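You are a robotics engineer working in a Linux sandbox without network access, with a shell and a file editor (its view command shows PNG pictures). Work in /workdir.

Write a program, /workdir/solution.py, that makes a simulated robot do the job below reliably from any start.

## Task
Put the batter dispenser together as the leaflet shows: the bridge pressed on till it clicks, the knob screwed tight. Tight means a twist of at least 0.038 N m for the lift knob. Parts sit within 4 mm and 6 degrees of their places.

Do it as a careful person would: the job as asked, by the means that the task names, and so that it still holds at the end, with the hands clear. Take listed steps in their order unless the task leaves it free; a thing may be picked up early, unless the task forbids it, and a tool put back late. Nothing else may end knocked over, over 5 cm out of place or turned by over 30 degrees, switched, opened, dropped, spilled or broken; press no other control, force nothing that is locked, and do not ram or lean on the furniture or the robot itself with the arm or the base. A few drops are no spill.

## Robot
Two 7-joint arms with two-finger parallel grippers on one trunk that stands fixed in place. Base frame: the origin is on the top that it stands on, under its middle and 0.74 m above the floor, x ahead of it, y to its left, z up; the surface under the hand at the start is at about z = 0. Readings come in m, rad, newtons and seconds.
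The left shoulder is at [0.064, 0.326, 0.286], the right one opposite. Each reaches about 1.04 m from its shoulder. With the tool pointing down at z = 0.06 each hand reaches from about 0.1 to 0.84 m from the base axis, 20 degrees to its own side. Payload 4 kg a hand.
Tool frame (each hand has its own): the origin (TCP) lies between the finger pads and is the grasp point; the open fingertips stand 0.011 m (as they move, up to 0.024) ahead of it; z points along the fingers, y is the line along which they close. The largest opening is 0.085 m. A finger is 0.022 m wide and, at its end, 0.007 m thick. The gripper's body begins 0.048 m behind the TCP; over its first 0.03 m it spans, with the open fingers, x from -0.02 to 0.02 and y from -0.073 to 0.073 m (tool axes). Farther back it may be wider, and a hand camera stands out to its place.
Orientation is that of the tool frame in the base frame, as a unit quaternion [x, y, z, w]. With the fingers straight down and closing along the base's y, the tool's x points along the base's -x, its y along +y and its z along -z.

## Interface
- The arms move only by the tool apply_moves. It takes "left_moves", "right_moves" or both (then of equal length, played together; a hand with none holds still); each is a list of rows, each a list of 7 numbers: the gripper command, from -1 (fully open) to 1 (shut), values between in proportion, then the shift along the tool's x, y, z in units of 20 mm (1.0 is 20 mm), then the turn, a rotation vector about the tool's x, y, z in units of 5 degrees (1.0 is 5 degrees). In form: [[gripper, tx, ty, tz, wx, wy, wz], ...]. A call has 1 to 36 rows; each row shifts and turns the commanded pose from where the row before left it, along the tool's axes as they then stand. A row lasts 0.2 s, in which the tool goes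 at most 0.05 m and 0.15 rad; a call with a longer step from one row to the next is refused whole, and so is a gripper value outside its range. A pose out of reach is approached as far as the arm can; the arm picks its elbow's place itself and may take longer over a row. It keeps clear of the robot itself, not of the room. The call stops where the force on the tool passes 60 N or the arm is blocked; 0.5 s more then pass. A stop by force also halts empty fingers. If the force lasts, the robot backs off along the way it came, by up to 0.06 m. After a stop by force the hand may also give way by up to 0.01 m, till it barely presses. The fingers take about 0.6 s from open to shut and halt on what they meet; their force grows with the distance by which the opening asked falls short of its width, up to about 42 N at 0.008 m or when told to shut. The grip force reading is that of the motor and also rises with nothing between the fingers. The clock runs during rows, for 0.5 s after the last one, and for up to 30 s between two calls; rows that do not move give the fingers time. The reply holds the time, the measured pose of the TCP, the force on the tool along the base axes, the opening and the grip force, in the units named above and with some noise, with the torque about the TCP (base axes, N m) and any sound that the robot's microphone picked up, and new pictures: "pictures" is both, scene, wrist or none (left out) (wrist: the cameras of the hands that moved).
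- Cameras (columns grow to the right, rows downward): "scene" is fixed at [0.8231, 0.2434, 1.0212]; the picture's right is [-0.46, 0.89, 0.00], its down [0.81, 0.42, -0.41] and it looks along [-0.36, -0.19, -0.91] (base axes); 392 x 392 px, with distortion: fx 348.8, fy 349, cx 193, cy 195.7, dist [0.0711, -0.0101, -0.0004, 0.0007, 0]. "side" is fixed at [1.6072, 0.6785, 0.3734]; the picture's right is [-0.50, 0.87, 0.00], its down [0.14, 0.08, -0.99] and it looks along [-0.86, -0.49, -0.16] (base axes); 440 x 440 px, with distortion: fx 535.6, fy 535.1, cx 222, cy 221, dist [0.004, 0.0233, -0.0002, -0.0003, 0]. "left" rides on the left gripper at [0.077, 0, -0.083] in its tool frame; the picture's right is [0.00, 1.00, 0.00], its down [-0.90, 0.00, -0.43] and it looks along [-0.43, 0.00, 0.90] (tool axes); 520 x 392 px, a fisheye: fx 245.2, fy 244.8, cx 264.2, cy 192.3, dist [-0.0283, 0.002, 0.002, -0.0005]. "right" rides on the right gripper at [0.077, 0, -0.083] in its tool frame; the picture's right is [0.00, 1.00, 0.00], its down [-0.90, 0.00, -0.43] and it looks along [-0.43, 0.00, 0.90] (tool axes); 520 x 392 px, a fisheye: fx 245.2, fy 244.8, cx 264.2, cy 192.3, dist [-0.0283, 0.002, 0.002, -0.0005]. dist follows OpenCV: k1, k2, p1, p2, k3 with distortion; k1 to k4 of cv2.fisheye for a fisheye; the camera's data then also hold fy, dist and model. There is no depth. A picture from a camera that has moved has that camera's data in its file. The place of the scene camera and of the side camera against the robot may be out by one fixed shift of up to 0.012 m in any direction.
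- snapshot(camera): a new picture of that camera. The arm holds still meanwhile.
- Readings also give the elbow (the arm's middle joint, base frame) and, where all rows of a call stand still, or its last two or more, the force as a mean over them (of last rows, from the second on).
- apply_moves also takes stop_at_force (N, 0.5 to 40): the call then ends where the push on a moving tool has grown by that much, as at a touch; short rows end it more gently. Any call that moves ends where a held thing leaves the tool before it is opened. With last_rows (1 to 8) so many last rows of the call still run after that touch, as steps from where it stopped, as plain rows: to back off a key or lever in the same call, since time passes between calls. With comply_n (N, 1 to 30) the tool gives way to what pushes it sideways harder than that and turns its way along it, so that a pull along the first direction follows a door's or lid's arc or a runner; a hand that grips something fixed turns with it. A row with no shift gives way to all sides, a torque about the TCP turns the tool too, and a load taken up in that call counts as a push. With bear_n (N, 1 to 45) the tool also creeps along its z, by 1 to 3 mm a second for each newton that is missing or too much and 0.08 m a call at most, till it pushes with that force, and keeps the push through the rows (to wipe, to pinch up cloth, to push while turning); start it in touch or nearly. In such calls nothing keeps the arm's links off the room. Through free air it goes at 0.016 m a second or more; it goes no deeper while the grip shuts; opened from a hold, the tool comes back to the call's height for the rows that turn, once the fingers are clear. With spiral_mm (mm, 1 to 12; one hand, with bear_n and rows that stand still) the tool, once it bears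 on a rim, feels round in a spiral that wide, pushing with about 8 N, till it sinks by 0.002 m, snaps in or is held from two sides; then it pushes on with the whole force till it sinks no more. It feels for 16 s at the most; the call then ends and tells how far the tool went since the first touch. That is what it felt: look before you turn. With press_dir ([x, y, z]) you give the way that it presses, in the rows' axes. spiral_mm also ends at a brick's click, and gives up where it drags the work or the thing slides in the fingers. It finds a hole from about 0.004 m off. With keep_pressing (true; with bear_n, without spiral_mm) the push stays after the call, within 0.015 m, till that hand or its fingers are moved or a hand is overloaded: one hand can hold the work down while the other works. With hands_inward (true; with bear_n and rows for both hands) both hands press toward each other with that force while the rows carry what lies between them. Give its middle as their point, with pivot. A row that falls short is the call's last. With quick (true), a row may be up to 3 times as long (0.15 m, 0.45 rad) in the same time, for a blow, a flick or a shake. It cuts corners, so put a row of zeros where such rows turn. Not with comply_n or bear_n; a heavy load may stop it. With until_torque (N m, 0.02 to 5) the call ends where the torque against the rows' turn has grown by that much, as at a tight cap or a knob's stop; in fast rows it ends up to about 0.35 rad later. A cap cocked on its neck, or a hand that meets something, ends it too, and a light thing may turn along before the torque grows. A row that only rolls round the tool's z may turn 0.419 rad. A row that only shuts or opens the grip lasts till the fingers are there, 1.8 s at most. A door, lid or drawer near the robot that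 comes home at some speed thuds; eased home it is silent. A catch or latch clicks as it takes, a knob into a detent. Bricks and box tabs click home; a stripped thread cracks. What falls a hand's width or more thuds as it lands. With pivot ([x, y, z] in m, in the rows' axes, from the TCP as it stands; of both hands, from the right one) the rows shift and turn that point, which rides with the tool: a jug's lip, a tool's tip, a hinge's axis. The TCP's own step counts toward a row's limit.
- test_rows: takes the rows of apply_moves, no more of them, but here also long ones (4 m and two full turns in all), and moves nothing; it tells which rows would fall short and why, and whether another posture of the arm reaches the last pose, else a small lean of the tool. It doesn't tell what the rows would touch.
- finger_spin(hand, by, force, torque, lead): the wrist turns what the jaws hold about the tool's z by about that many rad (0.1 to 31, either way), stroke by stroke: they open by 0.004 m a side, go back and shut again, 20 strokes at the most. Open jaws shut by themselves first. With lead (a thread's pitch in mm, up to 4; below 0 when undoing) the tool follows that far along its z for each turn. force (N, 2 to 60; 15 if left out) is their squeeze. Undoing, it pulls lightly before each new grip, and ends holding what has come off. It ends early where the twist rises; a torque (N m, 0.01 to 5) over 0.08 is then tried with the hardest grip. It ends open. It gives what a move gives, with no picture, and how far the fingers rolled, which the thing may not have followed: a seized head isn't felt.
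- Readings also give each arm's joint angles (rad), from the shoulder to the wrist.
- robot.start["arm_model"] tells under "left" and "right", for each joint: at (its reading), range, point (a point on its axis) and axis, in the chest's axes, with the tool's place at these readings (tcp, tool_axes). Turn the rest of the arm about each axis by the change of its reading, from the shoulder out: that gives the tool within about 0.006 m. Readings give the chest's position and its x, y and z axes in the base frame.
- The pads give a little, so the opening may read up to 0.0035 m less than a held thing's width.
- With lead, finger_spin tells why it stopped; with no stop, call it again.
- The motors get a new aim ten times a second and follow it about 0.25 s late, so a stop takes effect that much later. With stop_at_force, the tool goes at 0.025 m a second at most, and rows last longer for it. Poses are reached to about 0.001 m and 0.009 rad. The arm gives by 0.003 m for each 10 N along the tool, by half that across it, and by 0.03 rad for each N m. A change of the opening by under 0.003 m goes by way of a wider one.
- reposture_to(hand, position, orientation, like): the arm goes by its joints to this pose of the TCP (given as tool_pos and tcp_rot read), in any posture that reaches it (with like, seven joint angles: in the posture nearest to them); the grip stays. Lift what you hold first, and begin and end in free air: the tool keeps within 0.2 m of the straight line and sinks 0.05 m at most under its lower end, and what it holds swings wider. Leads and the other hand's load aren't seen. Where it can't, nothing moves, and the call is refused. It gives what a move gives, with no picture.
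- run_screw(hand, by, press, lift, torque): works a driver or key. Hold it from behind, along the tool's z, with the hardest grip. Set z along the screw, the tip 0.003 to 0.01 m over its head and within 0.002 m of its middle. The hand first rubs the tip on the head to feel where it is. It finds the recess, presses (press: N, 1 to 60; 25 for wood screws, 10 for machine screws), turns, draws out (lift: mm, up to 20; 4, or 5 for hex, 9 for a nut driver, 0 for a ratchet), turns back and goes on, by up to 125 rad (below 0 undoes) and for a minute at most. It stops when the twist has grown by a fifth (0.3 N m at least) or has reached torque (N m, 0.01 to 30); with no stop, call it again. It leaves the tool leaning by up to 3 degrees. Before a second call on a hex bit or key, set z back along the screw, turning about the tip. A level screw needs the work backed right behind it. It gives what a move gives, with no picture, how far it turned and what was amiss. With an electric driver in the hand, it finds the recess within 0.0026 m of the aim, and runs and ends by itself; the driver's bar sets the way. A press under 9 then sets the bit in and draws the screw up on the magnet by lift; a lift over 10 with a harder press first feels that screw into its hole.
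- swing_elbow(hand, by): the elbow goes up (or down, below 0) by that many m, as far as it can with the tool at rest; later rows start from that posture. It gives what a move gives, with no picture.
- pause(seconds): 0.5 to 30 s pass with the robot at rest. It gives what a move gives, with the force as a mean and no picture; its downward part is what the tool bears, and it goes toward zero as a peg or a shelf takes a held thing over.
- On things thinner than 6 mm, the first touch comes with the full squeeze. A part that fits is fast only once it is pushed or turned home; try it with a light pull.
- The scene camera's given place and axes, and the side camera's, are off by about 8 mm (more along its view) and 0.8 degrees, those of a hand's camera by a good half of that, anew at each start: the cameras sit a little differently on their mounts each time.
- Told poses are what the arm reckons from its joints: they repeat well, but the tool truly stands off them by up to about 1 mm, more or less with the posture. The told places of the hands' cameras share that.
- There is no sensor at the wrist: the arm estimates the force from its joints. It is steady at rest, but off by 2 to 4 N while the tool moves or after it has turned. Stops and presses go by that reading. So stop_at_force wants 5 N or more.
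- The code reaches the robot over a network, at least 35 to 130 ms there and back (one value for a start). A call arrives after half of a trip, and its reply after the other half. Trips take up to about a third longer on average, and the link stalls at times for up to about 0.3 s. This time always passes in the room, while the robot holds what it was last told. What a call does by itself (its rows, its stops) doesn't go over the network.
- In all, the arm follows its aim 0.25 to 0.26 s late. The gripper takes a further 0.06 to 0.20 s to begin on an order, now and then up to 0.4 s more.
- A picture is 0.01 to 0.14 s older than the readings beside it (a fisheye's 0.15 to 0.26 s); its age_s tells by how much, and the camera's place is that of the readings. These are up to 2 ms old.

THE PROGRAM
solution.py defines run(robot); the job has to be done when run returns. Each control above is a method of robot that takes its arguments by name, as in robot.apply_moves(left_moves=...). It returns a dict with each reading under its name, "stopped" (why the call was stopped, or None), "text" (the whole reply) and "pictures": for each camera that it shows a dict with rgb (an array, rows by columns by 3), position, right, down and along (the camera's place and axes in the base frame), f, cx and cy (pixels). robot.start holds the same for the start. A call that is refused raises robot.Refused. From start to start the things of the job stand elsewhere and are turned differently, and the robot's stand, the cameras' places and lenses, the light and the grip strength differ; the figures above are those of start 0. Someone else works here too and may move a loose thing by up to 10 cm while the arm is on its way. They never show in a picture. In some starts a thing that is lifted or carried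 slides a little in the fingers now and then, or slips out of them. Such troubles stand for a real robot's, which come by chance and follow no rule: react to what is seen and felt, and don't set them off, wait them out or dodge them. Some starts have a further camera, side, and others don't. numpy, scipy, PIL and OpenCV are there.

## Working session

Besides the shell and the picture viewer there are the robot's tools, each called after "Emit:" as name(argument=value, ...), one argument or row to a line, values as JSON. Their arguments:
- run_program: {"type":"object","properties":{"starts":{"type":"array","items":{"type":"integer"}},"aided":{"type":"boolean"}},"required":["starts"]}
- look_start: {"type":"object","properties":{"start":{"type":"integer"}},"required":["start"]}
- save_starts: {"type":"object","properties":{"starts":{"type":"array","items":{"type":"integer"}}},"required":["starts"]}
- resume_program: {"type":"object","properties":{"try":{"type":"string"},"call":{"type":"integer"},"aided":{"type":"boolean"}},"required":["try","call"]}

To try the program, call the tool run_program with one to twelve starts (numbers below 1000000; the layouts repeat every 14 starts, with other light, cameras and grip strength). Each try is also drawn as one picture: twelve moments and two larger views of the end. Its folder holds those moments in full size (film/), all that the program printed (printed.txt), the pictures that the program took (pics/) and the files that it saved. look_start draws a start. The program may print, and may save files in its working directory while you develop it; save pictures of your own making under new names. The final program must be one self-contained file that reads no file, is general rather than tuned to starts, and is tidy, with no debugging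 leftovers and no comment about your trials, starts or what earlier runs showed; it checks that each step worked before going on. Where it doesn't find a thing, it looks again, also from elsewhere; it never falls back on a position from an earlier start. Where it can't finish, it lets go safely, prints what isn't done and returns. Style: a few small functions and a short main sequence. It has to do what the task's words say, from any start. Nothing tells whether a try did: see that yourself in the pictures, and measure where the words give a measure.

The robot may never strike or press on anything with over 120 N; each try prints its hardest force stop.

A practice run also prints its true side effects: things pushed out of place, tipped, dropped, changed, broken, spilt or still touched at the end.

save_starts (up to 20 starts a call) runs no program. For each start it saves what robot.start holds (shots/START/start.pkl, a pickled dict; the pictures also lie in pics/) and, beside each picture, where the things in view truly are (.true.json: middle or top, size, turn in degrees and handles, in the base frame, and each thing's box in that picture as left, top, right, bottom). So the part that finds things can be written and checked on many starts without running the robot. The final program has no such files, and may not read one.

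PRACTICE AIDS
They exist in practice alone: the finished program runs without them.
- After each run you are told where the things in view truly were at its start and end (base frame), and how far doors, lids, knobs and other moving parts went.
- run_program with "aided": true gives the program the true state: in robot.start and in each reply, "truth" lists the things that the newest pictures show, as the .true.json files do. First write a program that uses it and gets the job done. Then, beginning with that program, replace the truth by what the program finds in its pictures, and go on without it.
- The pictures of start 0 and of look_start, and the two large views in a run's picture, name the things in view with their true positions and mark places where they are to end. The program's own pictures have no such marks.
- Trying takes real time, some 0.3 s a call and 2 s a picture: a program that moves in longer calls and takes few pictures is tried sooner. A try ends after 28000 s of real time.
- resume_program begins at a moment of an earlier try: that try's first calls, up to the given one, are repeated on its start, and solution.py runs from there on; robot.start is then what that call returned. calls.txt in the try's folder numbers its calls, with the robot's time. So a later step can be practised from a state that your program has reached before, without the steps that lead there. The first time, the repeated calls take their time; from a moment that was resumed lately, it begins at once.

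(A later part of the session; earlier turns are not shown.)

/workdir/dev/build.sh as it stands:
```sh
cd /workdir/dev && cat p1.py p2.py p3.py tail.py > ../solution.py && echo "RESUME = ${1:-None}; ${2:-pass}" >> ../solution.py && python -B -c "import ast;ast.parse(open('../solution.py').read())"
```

```bash
cd /workdir; for f in runs/0[2-3]*/dev.txt; do if grep -q "slipped out\|hangs askew" $f && ! grep -q INJECTED $f; then echo "--- $f"; grep -B2 -A2 "slipped out\|hangs askew" $f | cut -c1-230; fi; done | head -120; ls runs | wc -l
```

```text
--- runs/021_start27/dev.txt
gripped cup #69 204s r [0.2962 0.1301 0.0323] F [-0.7  0.1 -0.3] M 0.000 w 0.0499 20.8 true [0.297, 0.13, 0.015] [0.0, 0.03] -70.0 0
   #71 207s apply_moves gripped cup stopped in row 3 (right hand): the held thing left the tool; the commanded pose is now the measured one
PRINT Trying again: the cup slipped out.
Traceback (most recent call last):
  File "solution.py", line 953, in mount
--
       ~~~~~~~~~^^^^^^^^^^^^^^^^^^^^^^^^^^^^^^^^^^^^^^^^^^^^^^^^^^^^^^^^^^^^^^^^^^^^
  File "solution.py", line 236, in call
    raise Lost(f"the {part.name} slipped out")
<run_path>.Lost: the cup slipped out

During handling of the above exception, another exception occurred:
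--- runs/025_start23/dev.txt
gripped hopper #145 344s r [0.3113 0.1707 0.1244] F [ 1.8 -0.4 -1.6] M 0.080 w 0.004 27.0 true [0.298, 0.217, 0.06] [-0.001, 0.121] -14.0 1
   #149 352s reposture_to gripped hopper heard: thud | stopped (right hand): the held thing left the tool; the commanded pose is now the measured one
PRINT Trying again: the hopper slipped out.
   truth {'name': 'batter hopper', 'centre': [0.323, 0.185, 0.035], 'size': [0.114, 0.114, 0.12], 'yaw': -38.0, 'tilt': 63, 'foot_top_z': [-0.056, 0.126]}
   #151 354s apply_moves gripped hopper right hand out of reach, approached as far as the arm can: row 5 (row 5: joint 6 at its end (1 is at the shoulder); short by 0.004 m and 0.0 rad)
--- runs/027_start33/dev.txt
gripped cup #70 208s l [ 0.1713 -0.1073  0.0341] F [-0.6  1.3 -0.1] M 0.020 w 0.0504 22.5 true [0.174, -0.104, 0.015] [0.0, 0.03] 148.0 0
   #75 219s apply_moves gripped cup heard: thud | stopped in row 4 (left hand): the held thing left the tool; the commanded pose is now the measured one
PRINT Trying again: the cup slipped out.
   truth {'name': 'drip cup', 'centre': [0.214, -0.006, 0.027], 'size': [0.05, 0.05, 0.03], 'yaw': 82.0, 'tilt': 0, 'foot_top_z': [0.012, 0.042]}
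   truth {'name': 'drip cup', 'centre': [0.214, -0.006, 0.027], 'size': [0.05, 0.05, 0.03], 'yaw': 82.0, 'tilt': 0, 'foot_top_z': [0.012, 0.042]}
--
locate stand #109 v23 0.94 err(-0.2 -1.3 0.0 0.1d) tilt 0.0/0
   #111 283s apply_moves locate stand heard: thud | stopped in row 22 (left hand): the held thing left the tool; the commanded pose is now the measured one
PRINT Trying again: the cup slipped out.
   truth {'name': 'drip cup', 'centre': [0.213, 0.06, 0.027], 'size': [0.05, 0.05, 0.03], 'yaw': 51.0, 'tilt': 0, 'foot_top_z': [0.012, 0.042]}
   truth {'name': 'drip cup', 'centre': [0.213, 0.06, 0.027], 'size': [0.05, 0.05, 0.03], 'yaw': 51.0, 'tilt': 0, 'foot_top_z': [0.012, 0.042]}
--
locate hopper #209 v39 0.96 err(0.2 -0.7 -1.0) tilt 0.0/0
gripped hopper #212 487s l [0.3792 0.4416 0.1339] F [-0.8 -0.8 -0.2] M 0.150 w 0.0043 20.1 true [0.38, 0.49, 0.069] [0.009, 0.129] -63.0 0
PRINT Trying again: the hopper slipped out.
   truth {'name': 'batter hopper', 'centre': [0.381, 0.464, 0.082], 'size': [0.114, 0.114, 0.12], 'yaw': -61.0, 'tilt': 13, 'foot_top_z': [0.006, 0.158]}
   truth {'name': 'batter hopper', 'centre': [0.381, 0.464, 0.082], 'size': [0.114, 0.114, 0.12], 'yaw': -61.0, 'tilt': 13, 'foot_top_z': [0.006, 0.158]}
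--- runs/027_start34/dev.txt
gripped cup #99 269s r [ 0.4823 -0.2478  0.034 ] F [-0.2 -2.6  0.3] M 0.070 w 0.05 38.7 true [0.479, -0.246, 0.015] [0.0, 0.03] 90.0 0
   #103 277s reposture_to gripped cup heard: thud | stopped (right hand): the held thing left the tool; the commanded pose is now the measured one
PRINT Trying again: the cup slipped out.
   truth {'name': 'drip cup', 'centre': [0.283, 0.056, 0.027], 'size': [0.05, 0.05, 0.03], 'yaw': 167.0, 'tilt': 0, 'foot_top_z': [0.012, 0.042]}
   truth {'name': 'drip cup', 'centre': [0.283, 0.056, 0.027], 'size': [0.05, 0.05, 0.03], 'yaw': 167.0, 'tilt': 0, 'foot_top_z': [0.012, 0.042]}
--- runs/027_start40/dev.txt
gripped cup #66 199s r [ 0.4952 -0.1229  0.033 ] F [-0.8  0.5  1.1] M -0.060 w 0.0505 27.8 true [0.496, -0.124, 0.015] [0.0, 0.03] -38.0 0
   #69 204s apply_moves gripped cup heard: thud | stopped in row 8 (right hand): the held thing left the tool; the commanded pose is now the measured one
PRINT Trying again: the cup slipped out.
   truth {'name': 'drip cup', 'centre': [0.501, -0.134, 0.015], 'size': [0.05, 0.05, 0.03], 'yaw': -65.0, 'tilt': 0, 'foot_top_z': [0.0, 0.03]}
   truth {'name': 'drip cup', 'centre': [0.501, -0.134, 0.015], 'size': [0.05, 0.05, 0.03], 'yaw': -65.0, 'tilt': 0, 'foot_top_z': [0.0, 0.03]}
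--
locate stand #101 v23 0.93 err(-0.0 -0.7 0.0 0.8d) tilt 0.0/0
   #103 271s apply_moves locate stand heard: thud | stopped in row 28 (right hand): the held thing left the tool; the commanded pose is now the measured one
PRINT Trying again: the cup slipped out.
   truth {'name': 'drip cup', 'centre': [0.205, 0.226, 0.028], 'size': [0.05, 0.05, 0.03], 'yaw': 172.0, 'tilt': 2, 'foot_top_z': [0.012, 0.044]}
   truth {'name': 'drip cup', 'centre': [0.205, 0.226, 0.028], 'size': [0.05, 0.05, 0.03], 'yaw': 172.0, 'tilt': 2, 'foot_top_z': [0.012, 0.044]}
--
gripped hopper #244 523s r [ 0.6845 -0.1386  0.128 ] F [ 2.3 -0.7  0.4] M -0.100 w 0.0037 24.3 true [0.731, -0.127, 0.06] [-0.001, 0.121] 6.0 1
   #246 527s apply_moves gripped hopper heard: thud
PRINT Trying again: the hopper slipped out.
   truth {'name': 'batter hopper', 'centre': [0.665, -0.129, 0.04], 'size': [0.114, 0.114, 0.12], 'yaw': 14.0, 'tilt': 56, 'foot_top_z': [-0.046, 0.127]}
   #248 530s apply_moves gripped hopper right hand out of reach, approached as far as the arm can: row 7 (row 7: joint 6 at its end (1 is at the shoulder); short by 0.009 m and 0.0 rad)
--
gripped knob #507 1118s l [0.4007 0.07   0.0342] F [ 1.6  0.7 -1. ] M 0.120 w 0.0291 28.1 true [0.402, 0.07, 0.014] [0.0, 0.028] 10.0 0
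   #512 1128s apply_moves gripped knob heard: thud | stopped in row 4 (left hand): the held thing left the tool; the commanded pose is now the measured one
PRINT Trying again: the knob slipped out.
   truth {'name': 'lift knob', 'centre': [0.402, 0.07, 0.014], 'size': [0.03, 0.03, 0.028], 'yaw': 15.0, 'tilt': 0, 'foot_top_z': [0.0, 0.028]}
   truth {'name': 'lift knob', 'centre': [0.402, 0.07, 0.014], 'size': [0.03, 0.03, 0.028], 'yaw': 15.0, 'tilt': 0, 'foot_top_z': [0.0, 0.028]}
--- runs/029_start34/dev.txt
low way bridge #285 612s l [ 0.2537 -0.127   0.1021] F [ 1.3  0.3 -3.9] M 0.050 w 0.0221 38.9 true [0.254, -0.128, 0.074] [0.06, 0.087] -150.0 0 off [  24.9  -41.3 -204.4]
   #286 620s apply_moves low way bridge heard: thud | stopped in row 6 (left hand): the held thing left the tool; the commanded pose is now the measured one
PRINT Trying again: the bridge slipped out.
   truth {'name': 'guide bridge', 'centre': [0.251, -0.127, 0.014], 'size': [0.111, 0.021, 0.027], 'yaw': -148.0, 'tilt': 0, 'foot_top_z': [0.0, 0.027]}
   truth {'name': 'guide bridge', 'centre': [0.251, -0.127, 0.014], 'size': [0.111, 0.021, 0.027], 'yaw': -148.0, 'tilt': 0, 'foot_top_z': [0.0, 0.027]}
--- runs/033_start44/dev.txt
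low way hoop #114 288s l [ 0.4967 -0.0389  0.094 ] F [ 0.6  1.1 -0.4] M 0.000 w 0.028 33.8 true [0.44, -0.065, 0.077] [0.06, 0.094] -64.0 0 off [ 163.5  -59.2 -151. ]
   #115 293s apply_moves low way hoop heard: thud | stopped in row 4 (left hand): the held thing left the tool; the commanded pose is now the measured one
PRINT Trying again: the hoop slipped out.
   truth {'name': 'hoop bracket', 'centre': [0.433, -0.063, 0.017], 'size': [0.118, 0.153, 0.034], 'yaw': -62.0, 'tilt': 0, 'foot_top_z': [0.0, 0.034]}
   truth {'name': 'hoop bracket', 'centre': [0.433, -0.063, 0.017], 'size': [0.118, 0.153, 0.034], 'yaw': -62.0, 'tilt': 0, 'foot_top_z': [0.0, 0.034]}
--
low way hoop #149 351s r [ 0.4877 -0.033   0.0951] F [-0.5  2.  -3. ] M -0.050 w 0.0304 0.1 true [0.441, -0.062, 0.031] [0.007, 0.054] -62.0 4 off [ 128.9  -19.6 -149.9]
   #150 353s apply_moves low way hoop stopped in row 1 (right hand): the held thing left the tool; the commanded pose is now the measured one
PRINT Trying again: the hoop slipped out.
   truth {'name': 'hoop bracket', 'centre': [0.431, -0.051, 0.017], 'size': [0.118, 0.153, 0.034], 'yaw': -55.0, 'tilt': 0, 'foot_top_z': [0.0, 0.034]}
   truth {'name': 'hoop bracket', 'centre': [0.431, -0.051, 0.017], 'size': [0.118, 0.153, 0.034], 'yaw': -55.0, 'tilt': 0, 'foot_top_z': [0.0, 0.034]}
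--
low way rod #356 732s r [0.2082 0.143  0.3197] F [ 0.4  0.4 -2.1] M 0.000 w 0.0052 31.6 true [0.209, 0.139, 0.215] [0.126, 0.303] -128.0 3 off [ 33.4   4.1 -84.3]
   #359 741s apply_moves low way rod heard: thud | stopped in row 10 (right hand): the held thing left the tool; the commanded pose is now the measured one
PRINT Trying again: the rod slipped out.
   truth {'name': 'valve rod', 'centre': [0.023, 0.143, 0.009], 'size': [0.022, 0.022, 0.176], 'yaw': 90.0, 'tilt': 92, 'foot_top_z': [-0.005, 0.023]}
   truth {'name': 'valve rod', 'centre': [0.023, 0.142, 0.008], 'size': [0.022, 0.022, 0.176], 'yaw': 90.0, 'tilt': 93, 'foot_top_z': [-0.009, 0.024]}
--- runs/034_start56/dev.txt
low way cup #70 213s r [ 0.4231 -0.0714  0.093 ] F [-2.2  0.1 -0.5] M -0.280 w 0.0504 35.7 true [0.423, -0.072, 0.066] [0.051, 0.082] -139.0 1 off [  78.  -100.3  -14. ]
   #73 226s apply_moves low way cup stopped in row 7 (right hand): the held thing left the tool; the commanded pose is now the measured one
PRINT Trying again: the cup slipped out.
   truth {'name': 'drip cup', 'centre': [0.439, 0.07, 0.033], 'size': [0.05, 0.05, 0.03], 'yaw': -63.0, 'tilt': 0, 'foot_top_z': [0.018, 0.048]}
   truth {'name': 'drip cup', 'centre': [0.439, 0.07, 0.033], 'size': [0.05, 0.05, 0.03], 'yaw': -63.0, 'tilt': 0, 'foot_top_z': [0.018, 0.048]}
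--
gripped cup #104 277s r [0.4399 0.0702 0.048 ] F [-0.1  1.8  3.2] M 0.040 w 0.0497 35.9 true [0.439, 0.069, 0.033] [0.018, 0.048] -63.0 0
   #106 279s apply_moves gripped cup stopped in row 2 (right hand): the held thing left the tool; the commanded pose is now the measured one
PRINT Trying again: the cup slipped out.
   truth {'name': 'drip cup', 'centre': [0.439, 0.068, 0.033], 'size': [0.05, 0.05, 0.03], 'yaw': -66.0, 'tilt': 0, 'foot_top_z': [0.018, 0.048]}
   truth {'name': 'drip cup', 'centre': [0.439, 0.068, 0.033], 'size': [0.05, 0.05, 0.03], 'yaw': -66.0, 'tilt': 0, 'foot_top_z': [0.018, 0.048]}
--
gripped hopper #216 458s l [0.8869 0.0334 0.1354] F [ 0.3  0.5 -0.6] M -0.030 w 0.0055 34.2 true [0.87, -0.012, 0.07] [0.008, 0.132] -172.0 1
   #217 460s apply_moves gripped hopper stopped in row 8 (left hand): the held thing left the tool; the commanded pose is now the measured one
PRINT Trying again: the hopper slipped out.
   truth {'name': 'batter hopper', 'centre': [0.874, -0.013, 0.069], 'size': [0.114, 0.114, 0.12], 'yaw': -170.0, 'tilt': 0, 'foot_top_z': [0.009, 0.129]}
   truth {'name': 'batter hopper', 'centre': [0.874, -0.013, 0.069], 'size': [0.114, 0.114, 0.12], 'yaw': -170.0, 'tilt': 0, 'foot_top_z': [0.009, 0.129]}
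--- runs/034_start67/dev.txt
low way bridge #388 792s l [ 0.3286 -0.017   0.1018] F [-0.8 -1.5 -2.2] M -0.170 w 0.022 35.0 true [0.329, -0.018, 0.074] [0.06, 0.087] 56.0 0 off [ -57.   -67.8 -204.7]
   #389 799s apply_moves low way bridge heard: thud | stopped in row 6 (left hand): the held thing left the tool; the commanded pose is now the measured one
PRINT Trying again: the bridge slipped out.
   truth {'name': 'guide bridge', 'centre': [0.334, -0.021, 0.014], 'size': [0.111, 0.021, 0.027], 'yaw': 58.0, 'tilt': 0, 'foot_top_z': [0.0, 0.027]}
   truth {'name': 'guide bridge', 'centre': [0.334, -0.021, 0.014], 'size': [0.111, 0.021, 0.027], 'yaw': 58.0, 'tilt': 0, 'foot_top_z': [0.0, 0.027]}
--- runs/034_start69/dev.txt
stuck hopper #254 582s r [0.4472 0.0551 0.3044] F [0.5 0.  1.5] M 0.140 w 0.003 22.5 true [0.452, 0.035, 0.205] [0.116, 0.294] -3.0 27 off [  0.8   0.3 123.2]
   #257 585s apply_moves stuck hopper stopped in row 3 (right hand): the force on the tool changed by as much as was asked; the commanded pose now lies on the row's line, as far along as the tool got
PRINT Trying again: the hopper slipped out.
   truth {'name': 'batter hopper', 'centre': [0.449, 0.036, 0.201], 'size': [0.114, 0.114, 0.12], 'yaw': -4.0, 'tilt': 30, 'foot_top_z': [0.111, 0.292]}
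88
```

```bash
cd /workdir/dev; sh build.sh None "DROPS={'ANY':[2,'cup','hoop','hopper','rod','spring','bridge','knob']}"
```

```text
(no output)
```

Emit:
run_program(
  starts=[86,87,88,89,90,91,92,93],
  aided=true,
)

```text
start 86: the program ran to its end; ended at 1256 s after 529 calls; force stops 0; side effects: none; picture: runs/038_start86/film.png
truly, at the start (base frame, m): dispenser stand middle [0.213, 0.133, 0.089], turned -159.0 degrees; drip cup middle [0.396, 0.11, 0.015], turned -114.0 degrees; hoop bracket middle [0.44, -0.066, 0.017], turned -65.0 degrees; batter hopper middle [0.829, -0.074, 0.069], turned -153.0 degrees; valve rod middle [0.174, -0.097, 0.096], turned -170.0 degrees; valve spring middle [0.133, -0.105, 0.045], turned -170.0 degrees; guide bridge middle [0.551, 0.132, 0.014], turned 51.0 degrees; lift knob middle [0.091, -0.112, 0.04], turned -170.0 degrees; leaflet middle [0.597, -0.281, 0.133], turned -177.0 degrees; parts block middle [0.133, -0.105, 0.023], turned -170.0 degrees
truly, at the end (base frame, m): dispenser stand middle [0.213, 0.133, 0.089], turned -159.0 degrees; drip cup middle [0.209, 0.148, 0.027], turned -93.0 degrees; hoop bracket middle [0.214, 0.131, 0.156], turned -159.0 degrees; batter hopper middle [0.207, 0.147, 0.113], turned -71.0 degrees; valve rod middle [0.206, 0.148, 0.145], turned -166.0 degrees; valve spring middle [0.205, 0.149, 0.153], turned -109.0 degrees; guide bridge middle [0.206, 0.148, 0.177], turned 22.0 degrees; lift knob middle [0.206, 0.149, 0.239], turned -99.0 degrees
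Trying again: the spring slipped out.
Trying again: the knob slipped out.

start 87: the program ran to its end; ended at 1199 s after 521 calls; force stops 0; side effects: none; picture: runs/038_start87/film.png
truly, at the start (base frame, m): dispenser stand middle [0.548, -0.087, 0.089], turned -80.0 degrees; drip cup middle [0.1, 0.101, 0.015], turned -130.0 degrees; hoop bracket middle [0.498, 0.203, 0.017], turned -161.0 degrees; batter hopper middle [0.836, 0.065, 0.069], turned -163.0 degrees; valve rod middle [0.324, -0.094, 0.096], turned -166.0 degrees; valve spring middle [0.283, -0.105, 0.045], turned -166.0 degrees; guide bridge middle [0.375, 0.014, 0.014], turned -114.0 degrees; lift knob middle [0.242, -0.115, 0.04], turned -166.0 degrees; leaflet middle [0.433, -0.321, 0.133], turned 179.0 degrees; parts block middle [0.283, -0.105, 0.023], turned -166.0 degrees
truly, at the end (base frame, m): dispenser stand middle [0.548, -0.087, 0.089], turned -80.0 degrees; drip cup middle [0.534, -0.089, 0.027], turned 105.0 degrees; hoop bracket middle [0.55, -0.087, 0.156], turned -80.0 degrees; batter hopper middle [0.533, -0.09, 0.113], turned 179.0 degrees; valve rod middle [0.533, -0.09, 0.145], turned 166.0 degrees; valve spring middle [0.533, -0.09, 0.153], turned -155.0 degrees; guide bridge middle [0.532, -0.09, 0.177], turned -79.0 degrees; lift knob middle [0.531, -0.09, 0.239], turned 174.0 degrees
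Trying again: the hoop slipped out.
Trying again: the spring slipped out.

start 88: the program ran to its end; ended at 1744 s after 861 calls; force stops 0; side effects: none; picture: runs/038_start88/film.png
truly, at the start (base frame, m): dispenser stand middle [0.289, 0.02, 0.089], turned -66.0 degrees; drip cup middle [0.141, -0.178, 0.015], turned -8.0 degrees; hoop bracket middle [0.343, 0.283, 0.017], turned 95.0 degrees; batter hopper middle [0.317, 0.512, 0.069], turned -68.0 degrees; valve rod middle [0.356, -0.239, 0.096], turned -60.0 degrees; valve spring middle [0.377, -0.275, 0.045], turned -60.0 degrees; guide bridge middle [0.431, -0.08, 0.014], turned -94.0 degrees; lift knob middle [0.399, -0.312, 0.04], turned -60.0 degrees; parts block middle [0.377, -0.276, 0.023], turned -60.0 degrees; leaflet middle [0.61, 0.188, 0.133], turned -94.0 degrees
truly, at the end (base frame, m): dispenser stand middle [0.289, 0.02, 0.089], turned -66.0 degrees; drip cup middle [0.275, 0.014, 0.027], turned -156.0 degrees; hoop bracket middle [0.291, 0.022, 0.156], turned -66.0 degrees; batter hopper middle [0.275, 0.014, 0.113], turned 165.0 degrees; valve rod middle [0.275, 0.014, 0.145], turned -47.0 degrees; valve spring middle [0.275, 0.015, 0.153], turned -41.0 degrees; guide bridge middle [0.452, -0.12, 0.014], turned 0.0 degrees; lift knob middle [0.398, -0.311, 0.04], turned -60.0 degrees
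Trying again: the cup slipped out.
Trying again: the cup slipped out.
Trying again: the hopper slipped out.
Trying again: the bridge slipped out.
Trying again: the bridge is not where it was.
Trying again: the bridge did not click.
Trying again: the bridge did not click.
Trying again: the fingers missed the bridge.
Trying again: the bridge is not where it was.
Trying again: the fingers missed the bridge.
Trying again: the bridge did not click.
Trying again: the bridge is not where it was.
Trying again: the bridge does not go in.
Not done: too many tries failed. Not mounted: bridge, knob.

start 89: the program ran to its end; ended at 2167 s after 1153 calls; force stops 0; side effects: none; picture: runs/038_start89/film.png
truly, at the start (base frame, m): dispenser stand middle [0.225, 0.053, 0.089], turned -124.0 degrees; drip cup middle [0.172, -0.103, 0.015], turned 148.0 degrees; hoop bracket middle [0.271, 0.291, 0.017], turned -75.0 degrees; batter hopper middle [0.379, 0.492, 0.069], turned -63.0 degrees; valve rod middle [0.338, -0.162, 0.096], turned -90.0 degrees; valve spring middle [0.338, -0.204, 0.045], turned -90.0 degrees; guide bridge middle [0.476, -0.263, 0.014], turned -8.0 degrees; lift knob middle [0.337, -0.246, 0.04], turned -90.0 degrees; leaflet middle [0.521, 0.053, 0.133], turned -90.0 degrees; parts block middle [0.338, -0.204, 0.023], turned -90.0 degrees
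truly, at the end (base frame, m): dispenser stand middle [0.226, 0.053, 0.089], turned -124.0 degrees; drip cup middle [0.213, 0.06, 0.027], turned -51.0 degrees; hoop bracket middle [0.228, 0.051, 0.156], turned 56.0 degrees; batter hopper middle [0.171, -0.153, 0.06], turned 26.0 degrees; valve rod middle [0.338, -0.162, 0.096], turned -90.0 degrees; valve spring middle [0.338, -0.204, 0.045], turned -90.0 degrees; guide bridge middle [0.476, -0.263, 0.014], turned -8.0 degrees; lift knob middle [0.337, -0.246, 0.04], turned -90.0 degrees
Trying again: the hoop slipped out.
Trying again: the hoop was not found.
Trying again: the hoop was not found.
Trying again: the hoop was not found.
Trying again: the hoop was not found.
Trying again: the hoop was not found.
Trying again: the hoop is not where it was.
Trying again: the hopper does not go in.
Trying again: the hopper does not go in.
Trying again: the hopper does not go in.
Trying again: the hopper does not go in.
Trying again: the hopper does not go in.
Trying again: the hopper does not go in.
Trying again: the hopper does not go in.
Trying again: the hopper does not go in.
Trying again: the hopper does not go in.
Trying again: the hopper does not go in.
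Not done: too many tries failed. Not mounted: hopper, rod, spring, bridge, knob.

start 90: the program ran to its end; ended at 2100 s after 1012 calls; force stops 0; side effects: none; picture: runs/038_start90/film.png
truly, at the start (base frame, m): dispenser stand middle [0.231, 0.011, 0.089], turned 78.0 degrees; drip cup middle [0.391, -0.237, 0.015], turned 91.0 degrees; hoop bracket middle [0.285, 0.221, 0.017], turned 54.0 degrees; batter hopper middle [0.264, 0.411, 0.069], turned -104.0 degrees; valve rod middle [0.289, -0.224, 0.096], turned -103.0 degrees; valve spring middle [0.28, -0.265, 0.045], turned -103.0 degrees; guide bridge middle [0.255, -0.127, 0.014], turned -150.0 degrees; lift knob middle [0.27, -0.306, 0.04], turned -103.0 degrees; leaflet middle [0.501, 0.025, 0.133], turned -90.0 degrees; parts block middle [0.28, -0.265, 0.023], turned -103.0 degrees; draining pot middle [0.264, 0.411, 0.052], turned -104.0 degrees
truly, at the end (base frame, m): dispenser stand middle [0.231, 0.011, 0.089], turned 78.0 degrees; drip cup middle [0.245, 0.008, 0.027], turned 149.0 degrees; hoop bracket middle [0.229, 0.011, 0.156], turned 78.0 degrees; batter hopper middle [0.244, 0.007, 0.113], turned 169.0 degrees; valve rod middle [0.245, 0.006, 0.145], turned -95.0 degrees; valve spring middle [0.246, 0.006, 0.153], turned -83.0 degrees; guide bridge middle [0.245, 0.006, 0.177], turned -102.0 degrees; lift knob middle [0.239, 0.023, 0.117], turned -90.0 degrees
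Trying again: the cup slipped out.
Trying again: the hoop slipped out.
Trying again: the knob slipped out.
Trying again: the knob was not found.
Trying again: the knob was not found.
Trying again: the knob was not found.
Trying again: the knob was not found.
Trying again: the knob was not found.
Trying again: the knob was not found.
Trying again: the knob was not found.
Trying again: the knob was not found.
Trying again: the knob was not found.
Not done: too many tries failed. Not mounted: knob.

start 91: the program ran to its end; ended at 1184 s after 1078 calls; force stops 0; side effects: none; picture: runs/038_start91/film.png
truly, at the start (base frame, m): dispenser stand middle [0.177, 0.027, 0.089], turned 86.0 degrees; drip cup middle [0.354, 0.062, 0.015], turned -29.0 degrees; hoop bracket middle [0.264, 0.251, 0.017], turned 31.0 degrees; batter hopper middle [0.196, 0.507, 0.069], turned -74.0 degrees; valve rod middle [0.316, -0.207, 0.096], turned -57.0 degrees; valve spring middle [0.339, -0.242, 0.045], turned -57.0 degrees; guide bridge middle [0.2, -0.146, 0.014], turned -114.0 degrees; lift knob middle [0.362, -0.277, 0.04], turned -57.0 degrees; leaflet middle [0.568, 0.158, 0.133], turned -91.0 degrees; parts block middle [0.339, -0.242, 0.023], turned -57.0 degrees
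truly, at the end (base frame, m): dispenser stand middle [0.177, 0.027, 0.089], turned 86.0 degrees; drip cup middle [0.192, 0.027, 0.027], turned -34.0 degrees; hoop bracket middle [0.174, 0.027, 0.156], turned 86.0 degrees; batter hopper middle [0.19, 0.025, 0.113], turned 161.0 degrees; valve rod middle [0.315, -0.207, 0.096], turned -60.0 degrees; valve spring middle [0.339, -0.242, 0.045], turned -57.0 degrees; guide bridge middle [0.2, -0.146, 0.014], turned -114.0 degrees; lift knob middle [0.362, -0.277, 0.04], turned -57.0 degrees
Trying again: the hoop slipped out.
Trying again: the rod slipped out.
Trying again: the left arm found no way.
Trying again: the left arm found no way.
Trying again: the left arm found no way.
Trying again: the left arm found no way.
Trying again: the hand did not get to the rod.
Trying again: the left arm found no way.
Trying again: the left arm found no way.
Trying again: the left arm found no way.
Trying again: the left arm found no way.
Not done: too many tries failed. Not mounted: rod, spring, bridge, knob.

start 92: the program ran to its end; ended at 1348 s after 579 calls; force stops 0; side effects: none; picture: runs/038_start92/film.png
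truly, at the start (base frame, m): dispenser stand middle [0.246, 0.008, 0.089], turned -55.0 degrees; drip cup middle [0.438, -0.302, 0.015], turned 43.0 degrees; hoop bracket middle [0.356, 0.288, 0.017], turned 66.0 degrees; batter hopper middle [0.424, 0.46, 0.069], turned -92.0 degrees; valve rod middle [0.289, -0.18, 0.096], turned -61.0 degrees; valve spring middle [0.31, -0.217, 0.045], turned -61.0 degrees; guide bridge middle [0.423, 0.116, 0.014], turned 89.0 degrees; lift knob middle [0.33, -0.253, 0.04], turned -61.0 degrees; draining pot middle [0.424, 0.46, 0.052], turned -92.0 degrees; leaflet middle [0.584, -0.017, 0.133], turned -93.0 degrees; parts block middle [0.31, -0.217, 0.023], turned -61.0 degrees
truly, at the end (base frame, m): dispenser stand middle [0.246, 0.008, 0.089], turned -55.0 degrees; drip cup middle [0.235, -0.001, 0.027], turned -93.0 degrees; hoop bracket middle [0.248, 0.01, 0.156], turned -55.0 degrees; batter hopper middle [0.235, 0.0, 0.113], turned -171.0 degrees; valve rod middle [0.234, -0.001, 0.145], turned 159.0 degrees; valve spring middle [0.234, -0.001, 0.153], turned -68.0 degrees; guide bridge middle [0.234, -0.001, 0.177], turned 125.0 degrees; lift knob middle [0.232, -0.002, 0.239], turned -64.0 degrees
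Trying again: the cup slipped out.
Trying again: the rod slipped out.

start 93: the program ran to its end; ended at 1915 s after 944 calls; force stops 0; side effects: none; picture: runs/038_start93/film.png
truly, at the start (base frame, m): dispenser stand middle [0.172, -0.012, 0.089], turned -94.0 degrees; drip cup middle [0.126, -0.142, 0.015], turned -26.0 degrees; hoop bracket middle [0.024, 0.195, 0.017], turned -91.0 degrees; batter hopper middle [0.298, 0.218, 0.06], turned -15.0 degrees; valve rod middle [0.167, -0.337, 0.096], turned -70.0 degrees; valve spring middle [0.181, -0.377, 0.045], turned -70.0 degrees; guide bridge middle [0.294, -0.172, 0.014], turned 101.0 degrees; lift knob middle [0.195, -0.417, 0.04], turned -70.0 degrees; leaflet middle [0.482, -0.084, 0.133], turned -95.0 degrees; parts block middle [0.181, -0.377, 0.023], turned -70.0 degrees
truly, at the end (base frame, m): dispenser stand middle [0.172, -0.012, 0.089], turned -94.0 degrees; drip cup middle [0.156, -0.01, 0.027], turned -88.0 degrees; hoop bracket middle [0.175, -0.012, 0.156], turned -94.0 degrees; batter hopper middle [0.159, -0.011, 0.113], turned -83.0 degrees; valve rod middle [0.158, -0.012, 0.145], turned -79.0 degrees; valve spring middle [0.157, -0.011, 0.153], turned -41.0 degrees; guide bridge middle [0.34, -0.166, 0.01], turned 54.0 degrees; lift knob middle [0.195, -0.417, 0.04], turned -71.0 degrees
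Trying again: the hopper slipped out.
Trying again: the rod slipped out.
Trying again: the rod does not go in.
Trying again: the bridge is not where it was.
Trying again: the bridge is not where it was.
Trying again: the bridge is not where it was.
Trying again: the bridge is not where it was.
Trying again: the bridge is not where it was.
Trying again: the bridge is not where it was.
Trying again: the bridge is not where it was.
Trying again: the bridge is not where it was.
Trying again: the bridge is not where it was.
Trying again: the bridge is not where it was.
Not done: too many tries failed. Not mounted: bridge, knob.
```

```bash
cd /workdir; for f in runs/038_*/dev.txt; do echo "--- $f"; grep -A1 "drops\|INJECTED\|PRINT\|leant\|Traceback\|^END" $f | grep -v "^--" | cut -c1-200; done
```

```text
--- runs/038_start86/dev.txt
drops {'knob': [5], 'spring': [4]}
calibrate stand #40 v11 0.95 err(1.0 0.9 0.0 0.0d) tilt 0.0/0
   INJECTED DROP [0.1802, 0.0603, 0.3123]
PRINT Trying again: the spring slipped out.
   truth {'name': 'valve spring', 'centre': [0.175, 0.057, 0.031], 'size': [0.013, 0.013, 0.037], 'yaw': -118.0, 'tilt': 0, 'foot_top_z': [0.012, 0.049]}
   INJECTED DROP [0.2349, 0.2091, 0.3008]
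PRINT Trying again: the knob slipped out.
   truth {'name': 'lift knob', 'centre': [0.269, 0.309, 0.014], 'size': [0.03, 0.03, 0.028], 'yaw': -159.0, 'tilt': 0, 'foot_top_z': [0.0, 0.028]}
END #529 1256s cpu 106 real 1999 {'cpu': 106, 'apply_moves ': 491, 'apply_moves  n': 177, 'reposture_to ': 300, 'reposture_to  n': 67, 'pause ': 90, 'pause  n': 76, 'snapshot ': 92, 'snapshot  n': 76,
--- runs/038_start87/dev.txt
drops {'hoop': [2], 'spring': [3]}
calibrate stand #39 v11 0.93 err(-0.2 -1.0 0.0 -0.1d) tilt 0.0/0
   INJECTED DROP [0.519, 0.1423, 0.0952]
PRINT Trying again: the hoop slipped out.
   truth {'name': 'hoop bracket', 'centre': [0.498, 0.204, 0.017], 'size': [0.118, 0.153, 0.034], 'yaw': -160.0, 'tilt': 0, 'foot_top_z': [0.0, 0.034]}
   INJECTED DROP [0.2831, -0.1067, 0.3103]
PRINT Trying again: the spring slipped out.
   truth {'name': 'valve spring', 'centre': [0.283, -0.107, 0.045], 'size': [0.013, 0.013, 0.037], 'yaw': -138.0, 'tilt': 0, 'foot_top_z': [0.026, 0.063]}
END #521 1199s cpu 123 real 1889 {'cpu': 123, 'reposture_to ': 257, 'reposture_to  n': 56, 'pause ': 85, 'pause  n': 74, 'snapshot ': 90, 'snapshot  n': 74, 'apply_moves ': 445, 'apply_moves  n': 183,
--- runs/038_start88/dev.txt
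drops {'hopper': [4], 'bridge': [6]}
calibrate stand #39 v11 0.92 err(0.1 0.1 0.0 -0.4d) tilt 0.0/0
PRINT Trying again: the cup slipped out.
   truth {'name': 'drip cup', 'centre': [0.206, -0.079, 0.015], 'size': [0.05, 0.05, 0.03], 'yaw': -11.0, 'tilt': 0, 'foot_top_z': [0.0, 0.03]}
PRINT Trying again: the cup slipped out.
   truth {'name': 'drip cup', 'centre': [0.26, -0.009, 0.033], 'size': [0.05, 0.05, 0.03], 'yaw': -63.0, 'tilt': 0, 'foot_top_z': [0.018, 0.048]}
PRINT Trying again: the hopper slipped out.
   truth {'name': 'batter hopper', 'centre': [0.324, 0.503, 0.069], 'size': [0.114, 0.114, 0.12], 'yaw': -71.0, 'tilt': 0, 'foot_top_z': [0.009, 0.129]}
   INJECTED DROP [0.3413, 0.4685, 0.345]
   truth {'name': 'batter hopper', 'centre': [0.324, 0.503, 0.069], 'size': [0.114, 0.114, 0.12], 'yaw': -71.0, 'tilt': 0, 'foot_top_z': [0.009, 0.129]}
   INJECTED DROP [0.208, 0.0159, 0.2946]
PRINT Trying again: the bridge slipped out.
   truth {'name': 'guide bridge', 'centre': [0.128, -0.086, 0.014], 'size': [0.111, 0.021, 0.027], 'yaw': 144.0, 'tilt': 180, 'foot_top_z': [0.0, 0.027]}
PRINT Trying again: the bridge is not where it was.
   truth {'name': 'guide bridge', 'centre': [0.128, -0.086, 0.014], 'size': [0.111, 0.021, 0.027], 'yaw': 144.0, 'tilt': 180, 'foot_top_z': [0.0, 0.027]}
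PRINT Trying again: the bridge did not click.
   truth {'name': 'guide bridge', 'centre': [0.28, 0.006, 0.185], 'size': [0.111, 0.021, 0.027], 'yaw': 114.0, 'tilt': 176, 'foot_top_z': [0.168, 0.203]}
PRINT Trying again: the bridge did not click.
   truth {'name': 'guide bridge', 'centre': [0.281, 0.004, 0.186], 'size': [0.111, 0.021, 0.027], 'yaw': 114.0, 'tilt': 177, 'foot_top_z': [0.169, 0.202]}
PRINT Trying again: the fingers missed the bridge.
   truth {'name': 'guide bridge', 'centre': [0.461, -0.122, 0.013], 'size': [0.111, 0.021, 0.027], 'yaw': 120.0, 'tilt': 180, 'foot_top_z': [0.0, 0.027]}
PRINT Trying again: the bridge is not where it was.
   truth {'name': 'guide bridge', 'centre': [0.459, -0.12, 0.014], 'size': [0.111, 0.021, 0.027], 'yaw': 121.0, 'tilt': 180, 'foot_top_z': [0.0, 0.027]}
PRINT Trying again: the fingers missed the bridge.
   truth {'name': 'guide bridge', 'centre': [0.46, -0.121, 0.013], 'size': [0.111, 0.021, 0.027], 'yaw': 120.0, 'tilt': 180, 'foot_top_z': [0.0, 0.027]}
PRINT Trying again: the bridge did not click.
   truth {'name': 'guide bridge', 'centre': [0.275, 0.015, 0.185], 'size': [0.111, 0.021, 0.027], 'yaw': 113.0, 'tilt': 179, 'foot_top_z': [0.17, 0.2]}
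PRINT Trying again: the bridge is not where it was.
   truth {'name': 'guide bridge', 'centre': [0.464, -0.123, 0.014], 'size': [0.111, 0.021, 0.027], 'yaw': -16.0, 'tilt': 180, 'foot_top_z': [0.0, 0.027]}
PRINT Trying again: the bridge does not go in.
PRINT Not done: too many tries failed. Not mounted: bridge, knob.
low way bridge #845 1700s r [0.2768 0.0074 0.3201] F [ 0.2  0.7 -0.2] M -0.050 w 0.0208 31.8 true [0.279, 0.002, 0.303] [0.289, 0.317] 114.0 180 off [ 24.1 227.4 120. ]
END #861 1744s cpu 144 real 2369 {'cpu': 144, 'reposture_to ': 286, 'reposture_to  n': 70, 'pause ': 117, 'pause  n': 117, 'snapshot ': 134, 'snapshot  n': 117, 'apply_moves ': 486, 'apply_moves  n': 
--- runs/038_start89/dev.txt
drops {'hoop': [6], 'rod': [6]}
calibrate stand #40 v11 0.90 err(0.8 -1.6 0.0 0.2d) tilt 0.0/0
   INJECTED DROP [0.3147, 0.0378, 0.2446]
PRINT Trying again: the hoop slipped out.
   truth {'name': 'hoop bracket', 'centre': [0.257, 0.14, 0.012], 'size': [0.118, 0.153, 0.034], 'yaw': 64.0, 'tilt': 174, 'foot_top_z': [-0.014, 0.037]}
PRINT Trying again: the hoop was not found.
   truth {'name': 'hoop bracket', 'centre': [0.257, 0.14, 0.012], 'size': [0.118, 0.153, 0.034], 'yaw': 64.0, 'tilt': 174, 'foot_top_z': [-0.014, 0.037]}
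PRINT Trying again: the hoop was not found.
   truth {'name': 'hoop bracket', 'centre': [0.257, 0.14, 0.012], 'size': [0.118, 0.153, 0.034], 'yaw': 64.0, 'tilt': 174, 'foot_top_z': [-0.014, 0.037]}
PRINT Trying again: the hoop was not found.
   truth {'name': 'hoop bracket', 'centre': [0.257, 0.14, 0.012], 'size': [0.118, 0.153, 0.034], 'yaw': 64.0, 'tilt': 174, 'foot_top_z': [-0.014, 0.037]}
PRINT Trying again: the hoop was not found.
   truth {'name': 'hoop bracket', 'centre': [0.257, 0.14, 0.012], 'size': [0.118, 0.153, 0.034], 'yaw': 64.0, 'tilt': 174, 'foot_top_z': [-0.014, 0.037]}
PRINT Trying again: the hoop was not found.
   truth {'name': 'hoop bracket', 'centre': [0.257, 0.14, 0.012], 'size': [0.118, 0.153, 0.034], 'yaw': 64.0, 'tilt': 174, 'foot_top_z': [-0.014, 0.037]}
PRINT Trying again: the hoop is not where it was.
   truth {'name': 'hoop bracket', 'centre': [0.257, 0.14, 0.012], 'size': [0.118, 0.153, 0.034], 'yaw': 64.0, 'tilt': 174, 'foot_top_z': [-0.014, 0.037]}
PRINT Trying again: the hopper does not go in.
   truth {'name': 'batter hopper', 'centre': [0.211, 0.058, 0.144], 'size': [0.114, 0.114, 0.12], 'yaw': -157.0, 'tilt': 1, 'foot_top_z': [0.083, 0.205]}
PRINT Trying again: the hopper does not go in.
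   truth {'name': 'batter hopper', 'centre': [0.21, 0.058, 0.144], 'size': [0.114, 0.114, 0.12], 'yaw': -127.0, 'tilt': 1, 'foot_top_z': [0.083, 0.205]}
PRINT Trying again: the hopper does not go in.
   truth {'name': 'batter hopper', 'centre': [0.211, 0.059, 0.143], 'size': [0.114, 0.114, 0.12], 'yaw': 129.0, 'tilt': 1, 'foot_top_z': [0.081, 0.205]}
PRINT Trying again: the hopper does not go in.
   truth {'name': 'batter hopper', 'centre': [0.211, 0.057, 0.143], 'size': [0.114, 0.114, 0.12], 'yaw': -158.0, 'tilt': 1, 'foot_top_z': [0.082, 0.204]}
PRINT Trying again: the hopper does not go in.
   truth {'name': 'batter hopper', 'centre': [0.211, 0.058, 0.144], 'size': [0.114, 0.114, 0.12], 'yaw': -54.0, 'tilt': 0, 'foot_top_z': [0.084, 0.204]}
PRINT Trying again: the hopper does not go in.
   truth {'name': 'batter hopper', 'centre': [0.211, 0.056, 0.144], 'size': [0.114, 0.114, 0.12], 'yaw': -53.0, 'tilt': 0, 'foot_top_z': [0.084, 0.204]}
PRINT Trying again: the hopper does not go in.
   truth {'name': 'batter hopper', 'centre': [0.212, 0.061, 0.142], 'size': [0.114, 0.114, 0.12], 'yaw': 168.0, 'tilt': 1, 'foot_top_z': [0.081, 0.204]}
PRINT Trying again: the hopper does not go in.
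   truth {'name': 'batter hopper', 'centre': [0.212, 0.06, 0.142], 'size': [0.114, 0.114, 0.12], 'yaw': -176.0, 'tilt': 2, 'foot_top_z': [0.08, 0.205]}
PRINT Trying again: the hopper does not go in.
   truth {'name': 'batter hopper', 'centre': [0.213, 0.061, 0.141], 'size': [0.114, 0.114, 0.12], 'yaw': -147.0, 'tilt': 4, 'foot_top_z': [0.077, 0.206]}
PRINT Trying again: the hopper does not go in.
PRINT Not done: too many tries failed. Not mounted: hopper, rod, spring, bridge, knob.
low way hopper #1140 2126s l [0.1984 0.1056 0.3208] F [ 0.9 -1.2 -2.1] M -0.270 w 0.0041 24.5 true [0.216, 0.061, 0.253] [0.192, 0.314] 79.0 1 off [101.1 106.5  30.8]
END #1153 2167s cpu 182 real 2606 {'cpu': 182, 'reposture_to ': 600, 'reposture_to  n': 123, 'pause ': 168, 'pause  n': 165, 'snapshot ': 184, 'snapshot  n': 165, 'apply_moves ': 606, 'apply_moves  n'
--- runs/038_start90/dev.txt
drops {'knob': [6], 'hoop': [5]}
calibrate stand #41 v11 0.94 err(0.1 0.3 0.0 -0.0d) tilt 0.0/0
PRINT Trying again: the cup slipped out.
   truth {'name': 'drip cup', 'centre': [0.246, 0.009, 0.03], 'size': [0.05, 0.05, 0.03], 'yaw': 139.0, 'tilt': 8, 'foot_top_z': [0.011, 0.049]}
   INJECTED DROP [0.2096, 0.0774, 0.2445]
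PRINT Trying again: the hoop slipped out.
   truth {'name': 'hoop bracket', 'centre': [0.252, 0.096, 0.026], 'size': [0.118, 0.153, 0.034], 'yaw': 89.0, 'tilt': 9, 'foot_top_z': [-0.002, 0.054]}
   INJECTED DROP [0.1792, 0.0184, 0.2991]
PRINT Trying again: the knob slipped out.
   truth {'name': 'lift knob', 'centre': [0.239, 0.023, 0.117], 'size': [0.03, 0.03, 0.028], 'yaw': -90.0, 'tilt': 134, 'foot_top_z': [0.092, 0.142]}
PRINT Trying again: the knob was not found.
   truth {'name': 'lift knob', 'centre': [0.239, 0.023, 0.117], 'size': [0.03, 0.03, 0.028], 'yaw': -90.0, 'tilt': 134, 'foot_top_z': [0.092, 0.142]}
PRINT Trying again: the knob was not found.
   truth {'name': 'lift knob', 'centre': [0.239, 0.023, 0.117], 'size': [0.03, 0.03, 0.028], 'yaw': -90.0, 'tilt': 134, 'foot_top_z': [0.092, 0.142]}
PRINT Trying again: the knob was not found.
   truth {'name': 'lift knob', 'centre': [0.239, 0.023, 0.117], 'size': [0.03, 0.03, 0.028], 'yaw': -90.0, 'tilt': 134, 'foot_top_z': [0.092, 0.142]}
PRINT Trying again: the knob was not found.
   truth {'name': 'lift knob', 'centre': [0.239, 0.023, 0.117], 'size': [0.03, 0.03, 0.028], 'yaw': -90.0, 'tilt': 134, 'foot_top_z': [0.092, 0.142]}
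PRINT Trying again: the knob was not found.
   truth {'name': 'lift knob', 'centre': [0.239, 0.023, 0.117], 'size': [0.03, 0.03, 0.028], 'yaw': -90.0, 'tilt': 134, 'foot_top_z': [0.092, 0.142]}
PRINT Trying again: the knob was not found.
   truth {'name': 'lift knob', 'centre': [0.239, 0.023, 0.117], 'size': [0.03, 0.03, 0.028], 'yaw': -90.0, 'tilt': 134, 'foot_top_z': [0.092, 0.142]}
PRINT Trying again: the knob was not found.
   truth {'name': 'lift knob', 'centre': [0.239, 0.023, 0.117], 'size': [0.03, 0.03, 0.028], 'yaw': -90.0, 'tilt': 134, 'foot_top_z': [0.092, 0.142]}
PRINT Trying again: the knob was not found.
   truth {'name': 'lift knob', 'centre': [0.239, 0.023, 0.117], 'size': [0.03, 0.03, 0.028], 'yaw': -90.0, 'tilt': 134, 'foot_top_z': [0.092, 0.142]}
PRINT Trying again: the knob was not found.
PRINT Not done: too many tries failed. Not mounted: knob.
END #1012 2100s cpu 224 real 2308 {'cpu': 224, 'apply_moves ': 419, 'apply_moves  n': 242, 'reposture_to ': 699, 'reposture_to  n': 178, 'pause ': 198, 'pause  n': 232, 'snapshot ': 242, 'snapshot  n'
--- runs/038_start91/dev.txt
drops {'rod': [3], 'hoop': [5]}
calibrate stand #40 v11 0.93 err(0.1 0.9 0.0 -0.2d) tilt 0.0/0
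   INJECTED DROP [0.2002, 0.1528, 0.2445]
PRINT Trying again: the hoop slipped out.
   truth {'name': 'hoop bracket', 'centre': [0.248, 0.119, 0.026], 'size': [0.118, 0.153, 0.034], 'yaw': 69.0, 'tilt': 11, 'foot_top_z': [-0.007, 0.059]}
   INJECTED DROP [0.3166, -0.2066, 0.364]
PRINT Trying again: the rod slipped out.
   truth {'name': 'valve rod', 'centre': [0.315, -0.207, 0.096], 'size': [0.022, 0.022, 0.176], 'yaw': -60.0, 'tilt': 0, 'foot_top_z': [0.008, 0.184]}
PRINT Trying again: the left arm found no way.
   truth {'name': 'valve rod', 'centre': [0.315, -0.207, 0.096], 'size': [0.022, 0.022, 0.176], 'yaw': -60.0, 'tilt': 0, 'foot_top_z': [0.008, 0.184]}
PRINT Trying again: the left arm found no way.
   truth {'name': 'valve rod', 'centre': [0.315, -0.207, 0.096], 'size': [0.022, 0.022, 0.176], 'yaw': -60.0, 'tilt': 0, 'foot_top_z': [0.008, 0.184]}
PRINT Trying again: the left arm found no way.
   truth {'name': 'valve rod', 'centre': [0.315, -0.207, 0.096], 'size': [0.022, 0.022, 0.176], 'yaw': -60.0, 'tilt': 0, 'foot_top_z': [0.008, 0.184]}
PRINT Trying again: the left arm found no way.
   truth {'name': 'valve rod', 'centre': [0.315, -0.207, 0.096], 'size': [0.022, 0.022, 0.176], 'yaw': -60.0, 'tilt': 0, 'foot_top_z': [0.008, 0.184]}
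PRINT Trying again: the hand did not get to the rod.
   truth {'name': 'valve rod', 'centre': [0.315, -0.207, 0.096], 'size': [0.022, 0.022, 0.176], 'yaw': -60.0, 'tilt': 0, 'foot_top_z': [0.008, 0.184]}
PRINT Trying again: the left arm found no way.
   truth {'name': 'valve rod', 'centre': [0.315, -0.207, 0.096], 'size': [0.022, 0.022, 0.176], 'yaw': -60.0, 'tilt': 0, 'foot_top_z': [0.008, 0.184]}
PRINT Trying again: the left arm found no way.
   truth {'name': 'valve rod', 'centre': [0.315, -0.207, 0.096], 'size': [0.022, 0.022, 0.176], 'yaw': -60.0, 'tilt': 0, 'foot_top_z': [0.008, 0.184]}
PRINT Trying again: the left arm found no way.
   truth {'name': 'valve rod', 'centre': [0.315, -0.207, 0.096], 'size': [0.022, 0.022, 0.176], 'yaw': -60.0, 'tilt': 0, 'foot_top_z': [0.008, 0.184]}
PRINT Trying again: the left arm found no way.
PRINT Not done: too many tries failed. Not mounted: rod, spring, bridge, knob.
   #692 1179s apply_moves plan rod left hand out of reach, approached as far as the arm can: row 1 (row 1: joint 6 at its end (1 is at the shoulder); short by 0.009 m and 0.0 rad)
END #694 1184s cpu 197 real 1480 {'cpu': 197, 'reposture_to ': 509, 'reposture_to  n': 113, 'pause ': 109, 'pause  n': 106, 'snapshot ': 125, 'snapshot  n': 106, 'apply_moves ': 322, 'apply_moves  n':
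--- runs/038_start92/dev.txt
drops {'cup': [7], 'rod': [5]}
calibrate stand #40 v11 0.93 err(0.1 0.0 0.0 0.2d) tilt 0.0/0
PRINT Trying again: the cup slipped out.
   truth {'name': 'drip cup', 'centre': [0.356, -0.349, 0.015], 'size': [0.05, 0.05, 0.03], 'yaw': 38.0, 'tilt': 0, 'foot_top_z': [0.0, 0.03]}
   INJECTED DROP [0.44, 0.3002, 0.8803]
last cup #116 v24 0.00 err(-4.0 7.1 52.3) tilt 0.1/0
   INJECTED DROP [0.1655, 0.0084, 0.3639]
PRINT Trying again: the rod slipped out.
   truth {'name': 'valve rod', 'centre': [0.064, 0.166, 0.008], 'size': [0.022, 0.022, 0.176], 'yaw': -61.0, 'tilt': 93, 'foot_top_z': [-0.013, 0.028]}
END #578 1348s cpu 128 real 1956 {'cpu': 128, 'apply_moves ': 450, 'apply_moves  n': 187, 'reposture_to ': 293, 'reposture_to  n': 75, 'pause ': 92, 'pause  n': 82, 'snapshot ': 105, 'snapshot  n': 82
--- runs/038_start93/dev.txt
drops {'hopper': [6], 'rod': [4]}
calibrate stand #41 v11 0.87 err(0.4 1.6 0.0 0.3d) tilt 0.0/0
   INJECTED DROP [0.1574, -0.0411, 0.3362]
PRINT Trying again: the hopper slipped out.
   truth {'name': 'batter hopper', 'centre': [0.146, -0.145, 0.035], 'size': [0.114, 0.114, 0.12], 'yaw': 113.0, 'tilt': 63, 'foot_top_z': [-0.064, 0.134]}
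   INJECTED DROP [0.1427, -0.132, 0.3661]
PRINT Trying again: the rod slipped out.
   truth {'name': 'valve rod', 'centre': [0.158, -0.228, 0.019], 'size': [0.022, 0.022, 0.176], 'yaw': -4.0, 'tilt': 83, 'foot_top_z': [-0.005, 0.044]}
PRINT Trying again: the rod does not go in.
   truth {'name': 'valve rod', 'centre': [0.165, -0.004, 0.168], 'size': [0.022, 0.022, 0.176], 'yaw': -94.0, 'tilt': 1, 'foot_top_z': [0.08, 0.256]}
PRINT Trying again: the bridge is not where it was.
   truth {'name': 'guide bridge', 'centre': [0.34, -0.166, 0.01], 'size': [0.111, 0.021, 0.027], 'yaw': 54.0, 'tilt': 90, 'foot_top_z': [0.0, 0.021]}
PRINT Trying again: the bridge is not where it was.
   truth {'name': 'guide bridge', 'centre': [0.34, -0.166, 0.01], 'size': [0.111, 0.021, 0.027], 'yaw': 54.0, 'tilt': 90, 'foot_top_z': [0.0, 0.021]}
PRINT Trying again: the bridge is not where it was.
   truth {'name': 'guide bridge', 'centre': [0.34, -0.166, 0.01], 'size': [0.111, 0.021, 0.027], 'yaw': 54.0, 'tilt': 90, 'foot_top_z': [0.0, 0.021]}
PRINT Trying again: the bridge is not where it was.
   truth {'name': 'guide bridge', 'centre': [0.34, -0.166, 0.01], 'size': [0.111, 0.021, 0.027], 'yaw': 54.0, 'tilt': 90, 'foot_top_z': [0.0, 0.021]}
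PRINT Trying again: the bridge is not where it was.
   truth {'name': 'guide bridge', 'centre': [0.34, -0.166, 0.01], 'size': [0.111, 0.021, 0.027], 'yaw': 54.0, 'tilt': 90, 'foot_top_z': [0.0, 0.021]}
PRINT Trying again: the bridge is not where it was.
   truth {'name': 'guide bridge', 'centre': [0.34, -0.166, 0.01], 'size': [0.111, 0.021, 0.027], 'yaw': 54.0, 'tilt': 90, 'foot_top_z': [0.0, 0.021]}
PRINT Trying again: the bridge is not where it was.
   truth {'name': 'guide bridge', 'centre': [0.34, -0.166, 0.01], 'size': [0.111, 0.021, 0.027], 'yaw': 54.0, 'tilt': 90, 'foot_top_z': [0.0, 0.021]}
PRINT Trying again: the bridge is not where it was.
   truth {'name': 'guide bridge', 'centre': [0.34, -0.166, 0.01], 'size': [0.111, 0.021, 0.027], 'yaw': 54.0, 'tilt': 90, 'foot_top_z': [0.0, 0.021]}
PRINT Trying again: the bridge is not where it was.
   truth {'name': 'guide bridge', 'centre': [0.34, -0.166, 0.01], 'size': [0.111, 0.021, 0.027], 'yaw': 54.0, 'tilt': 90, 'foot_top_z': [0.0, 0.021]}
PRINT Trying again: the bridge is not where it was.
PRINT Not done: too many tries failed. Not mounted: bridge, knob.
END #942 1915s cpu 180 real 2112 {'cpu': 180, 'apply_moves ': 379, 'apply_moves  n': 239, 'reposture_to ': 663, 'reposture_to  n': 169, 'pause ': 160, 'pause  n': 195, 'snapshot ': 196, 'snapshot  n':
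```

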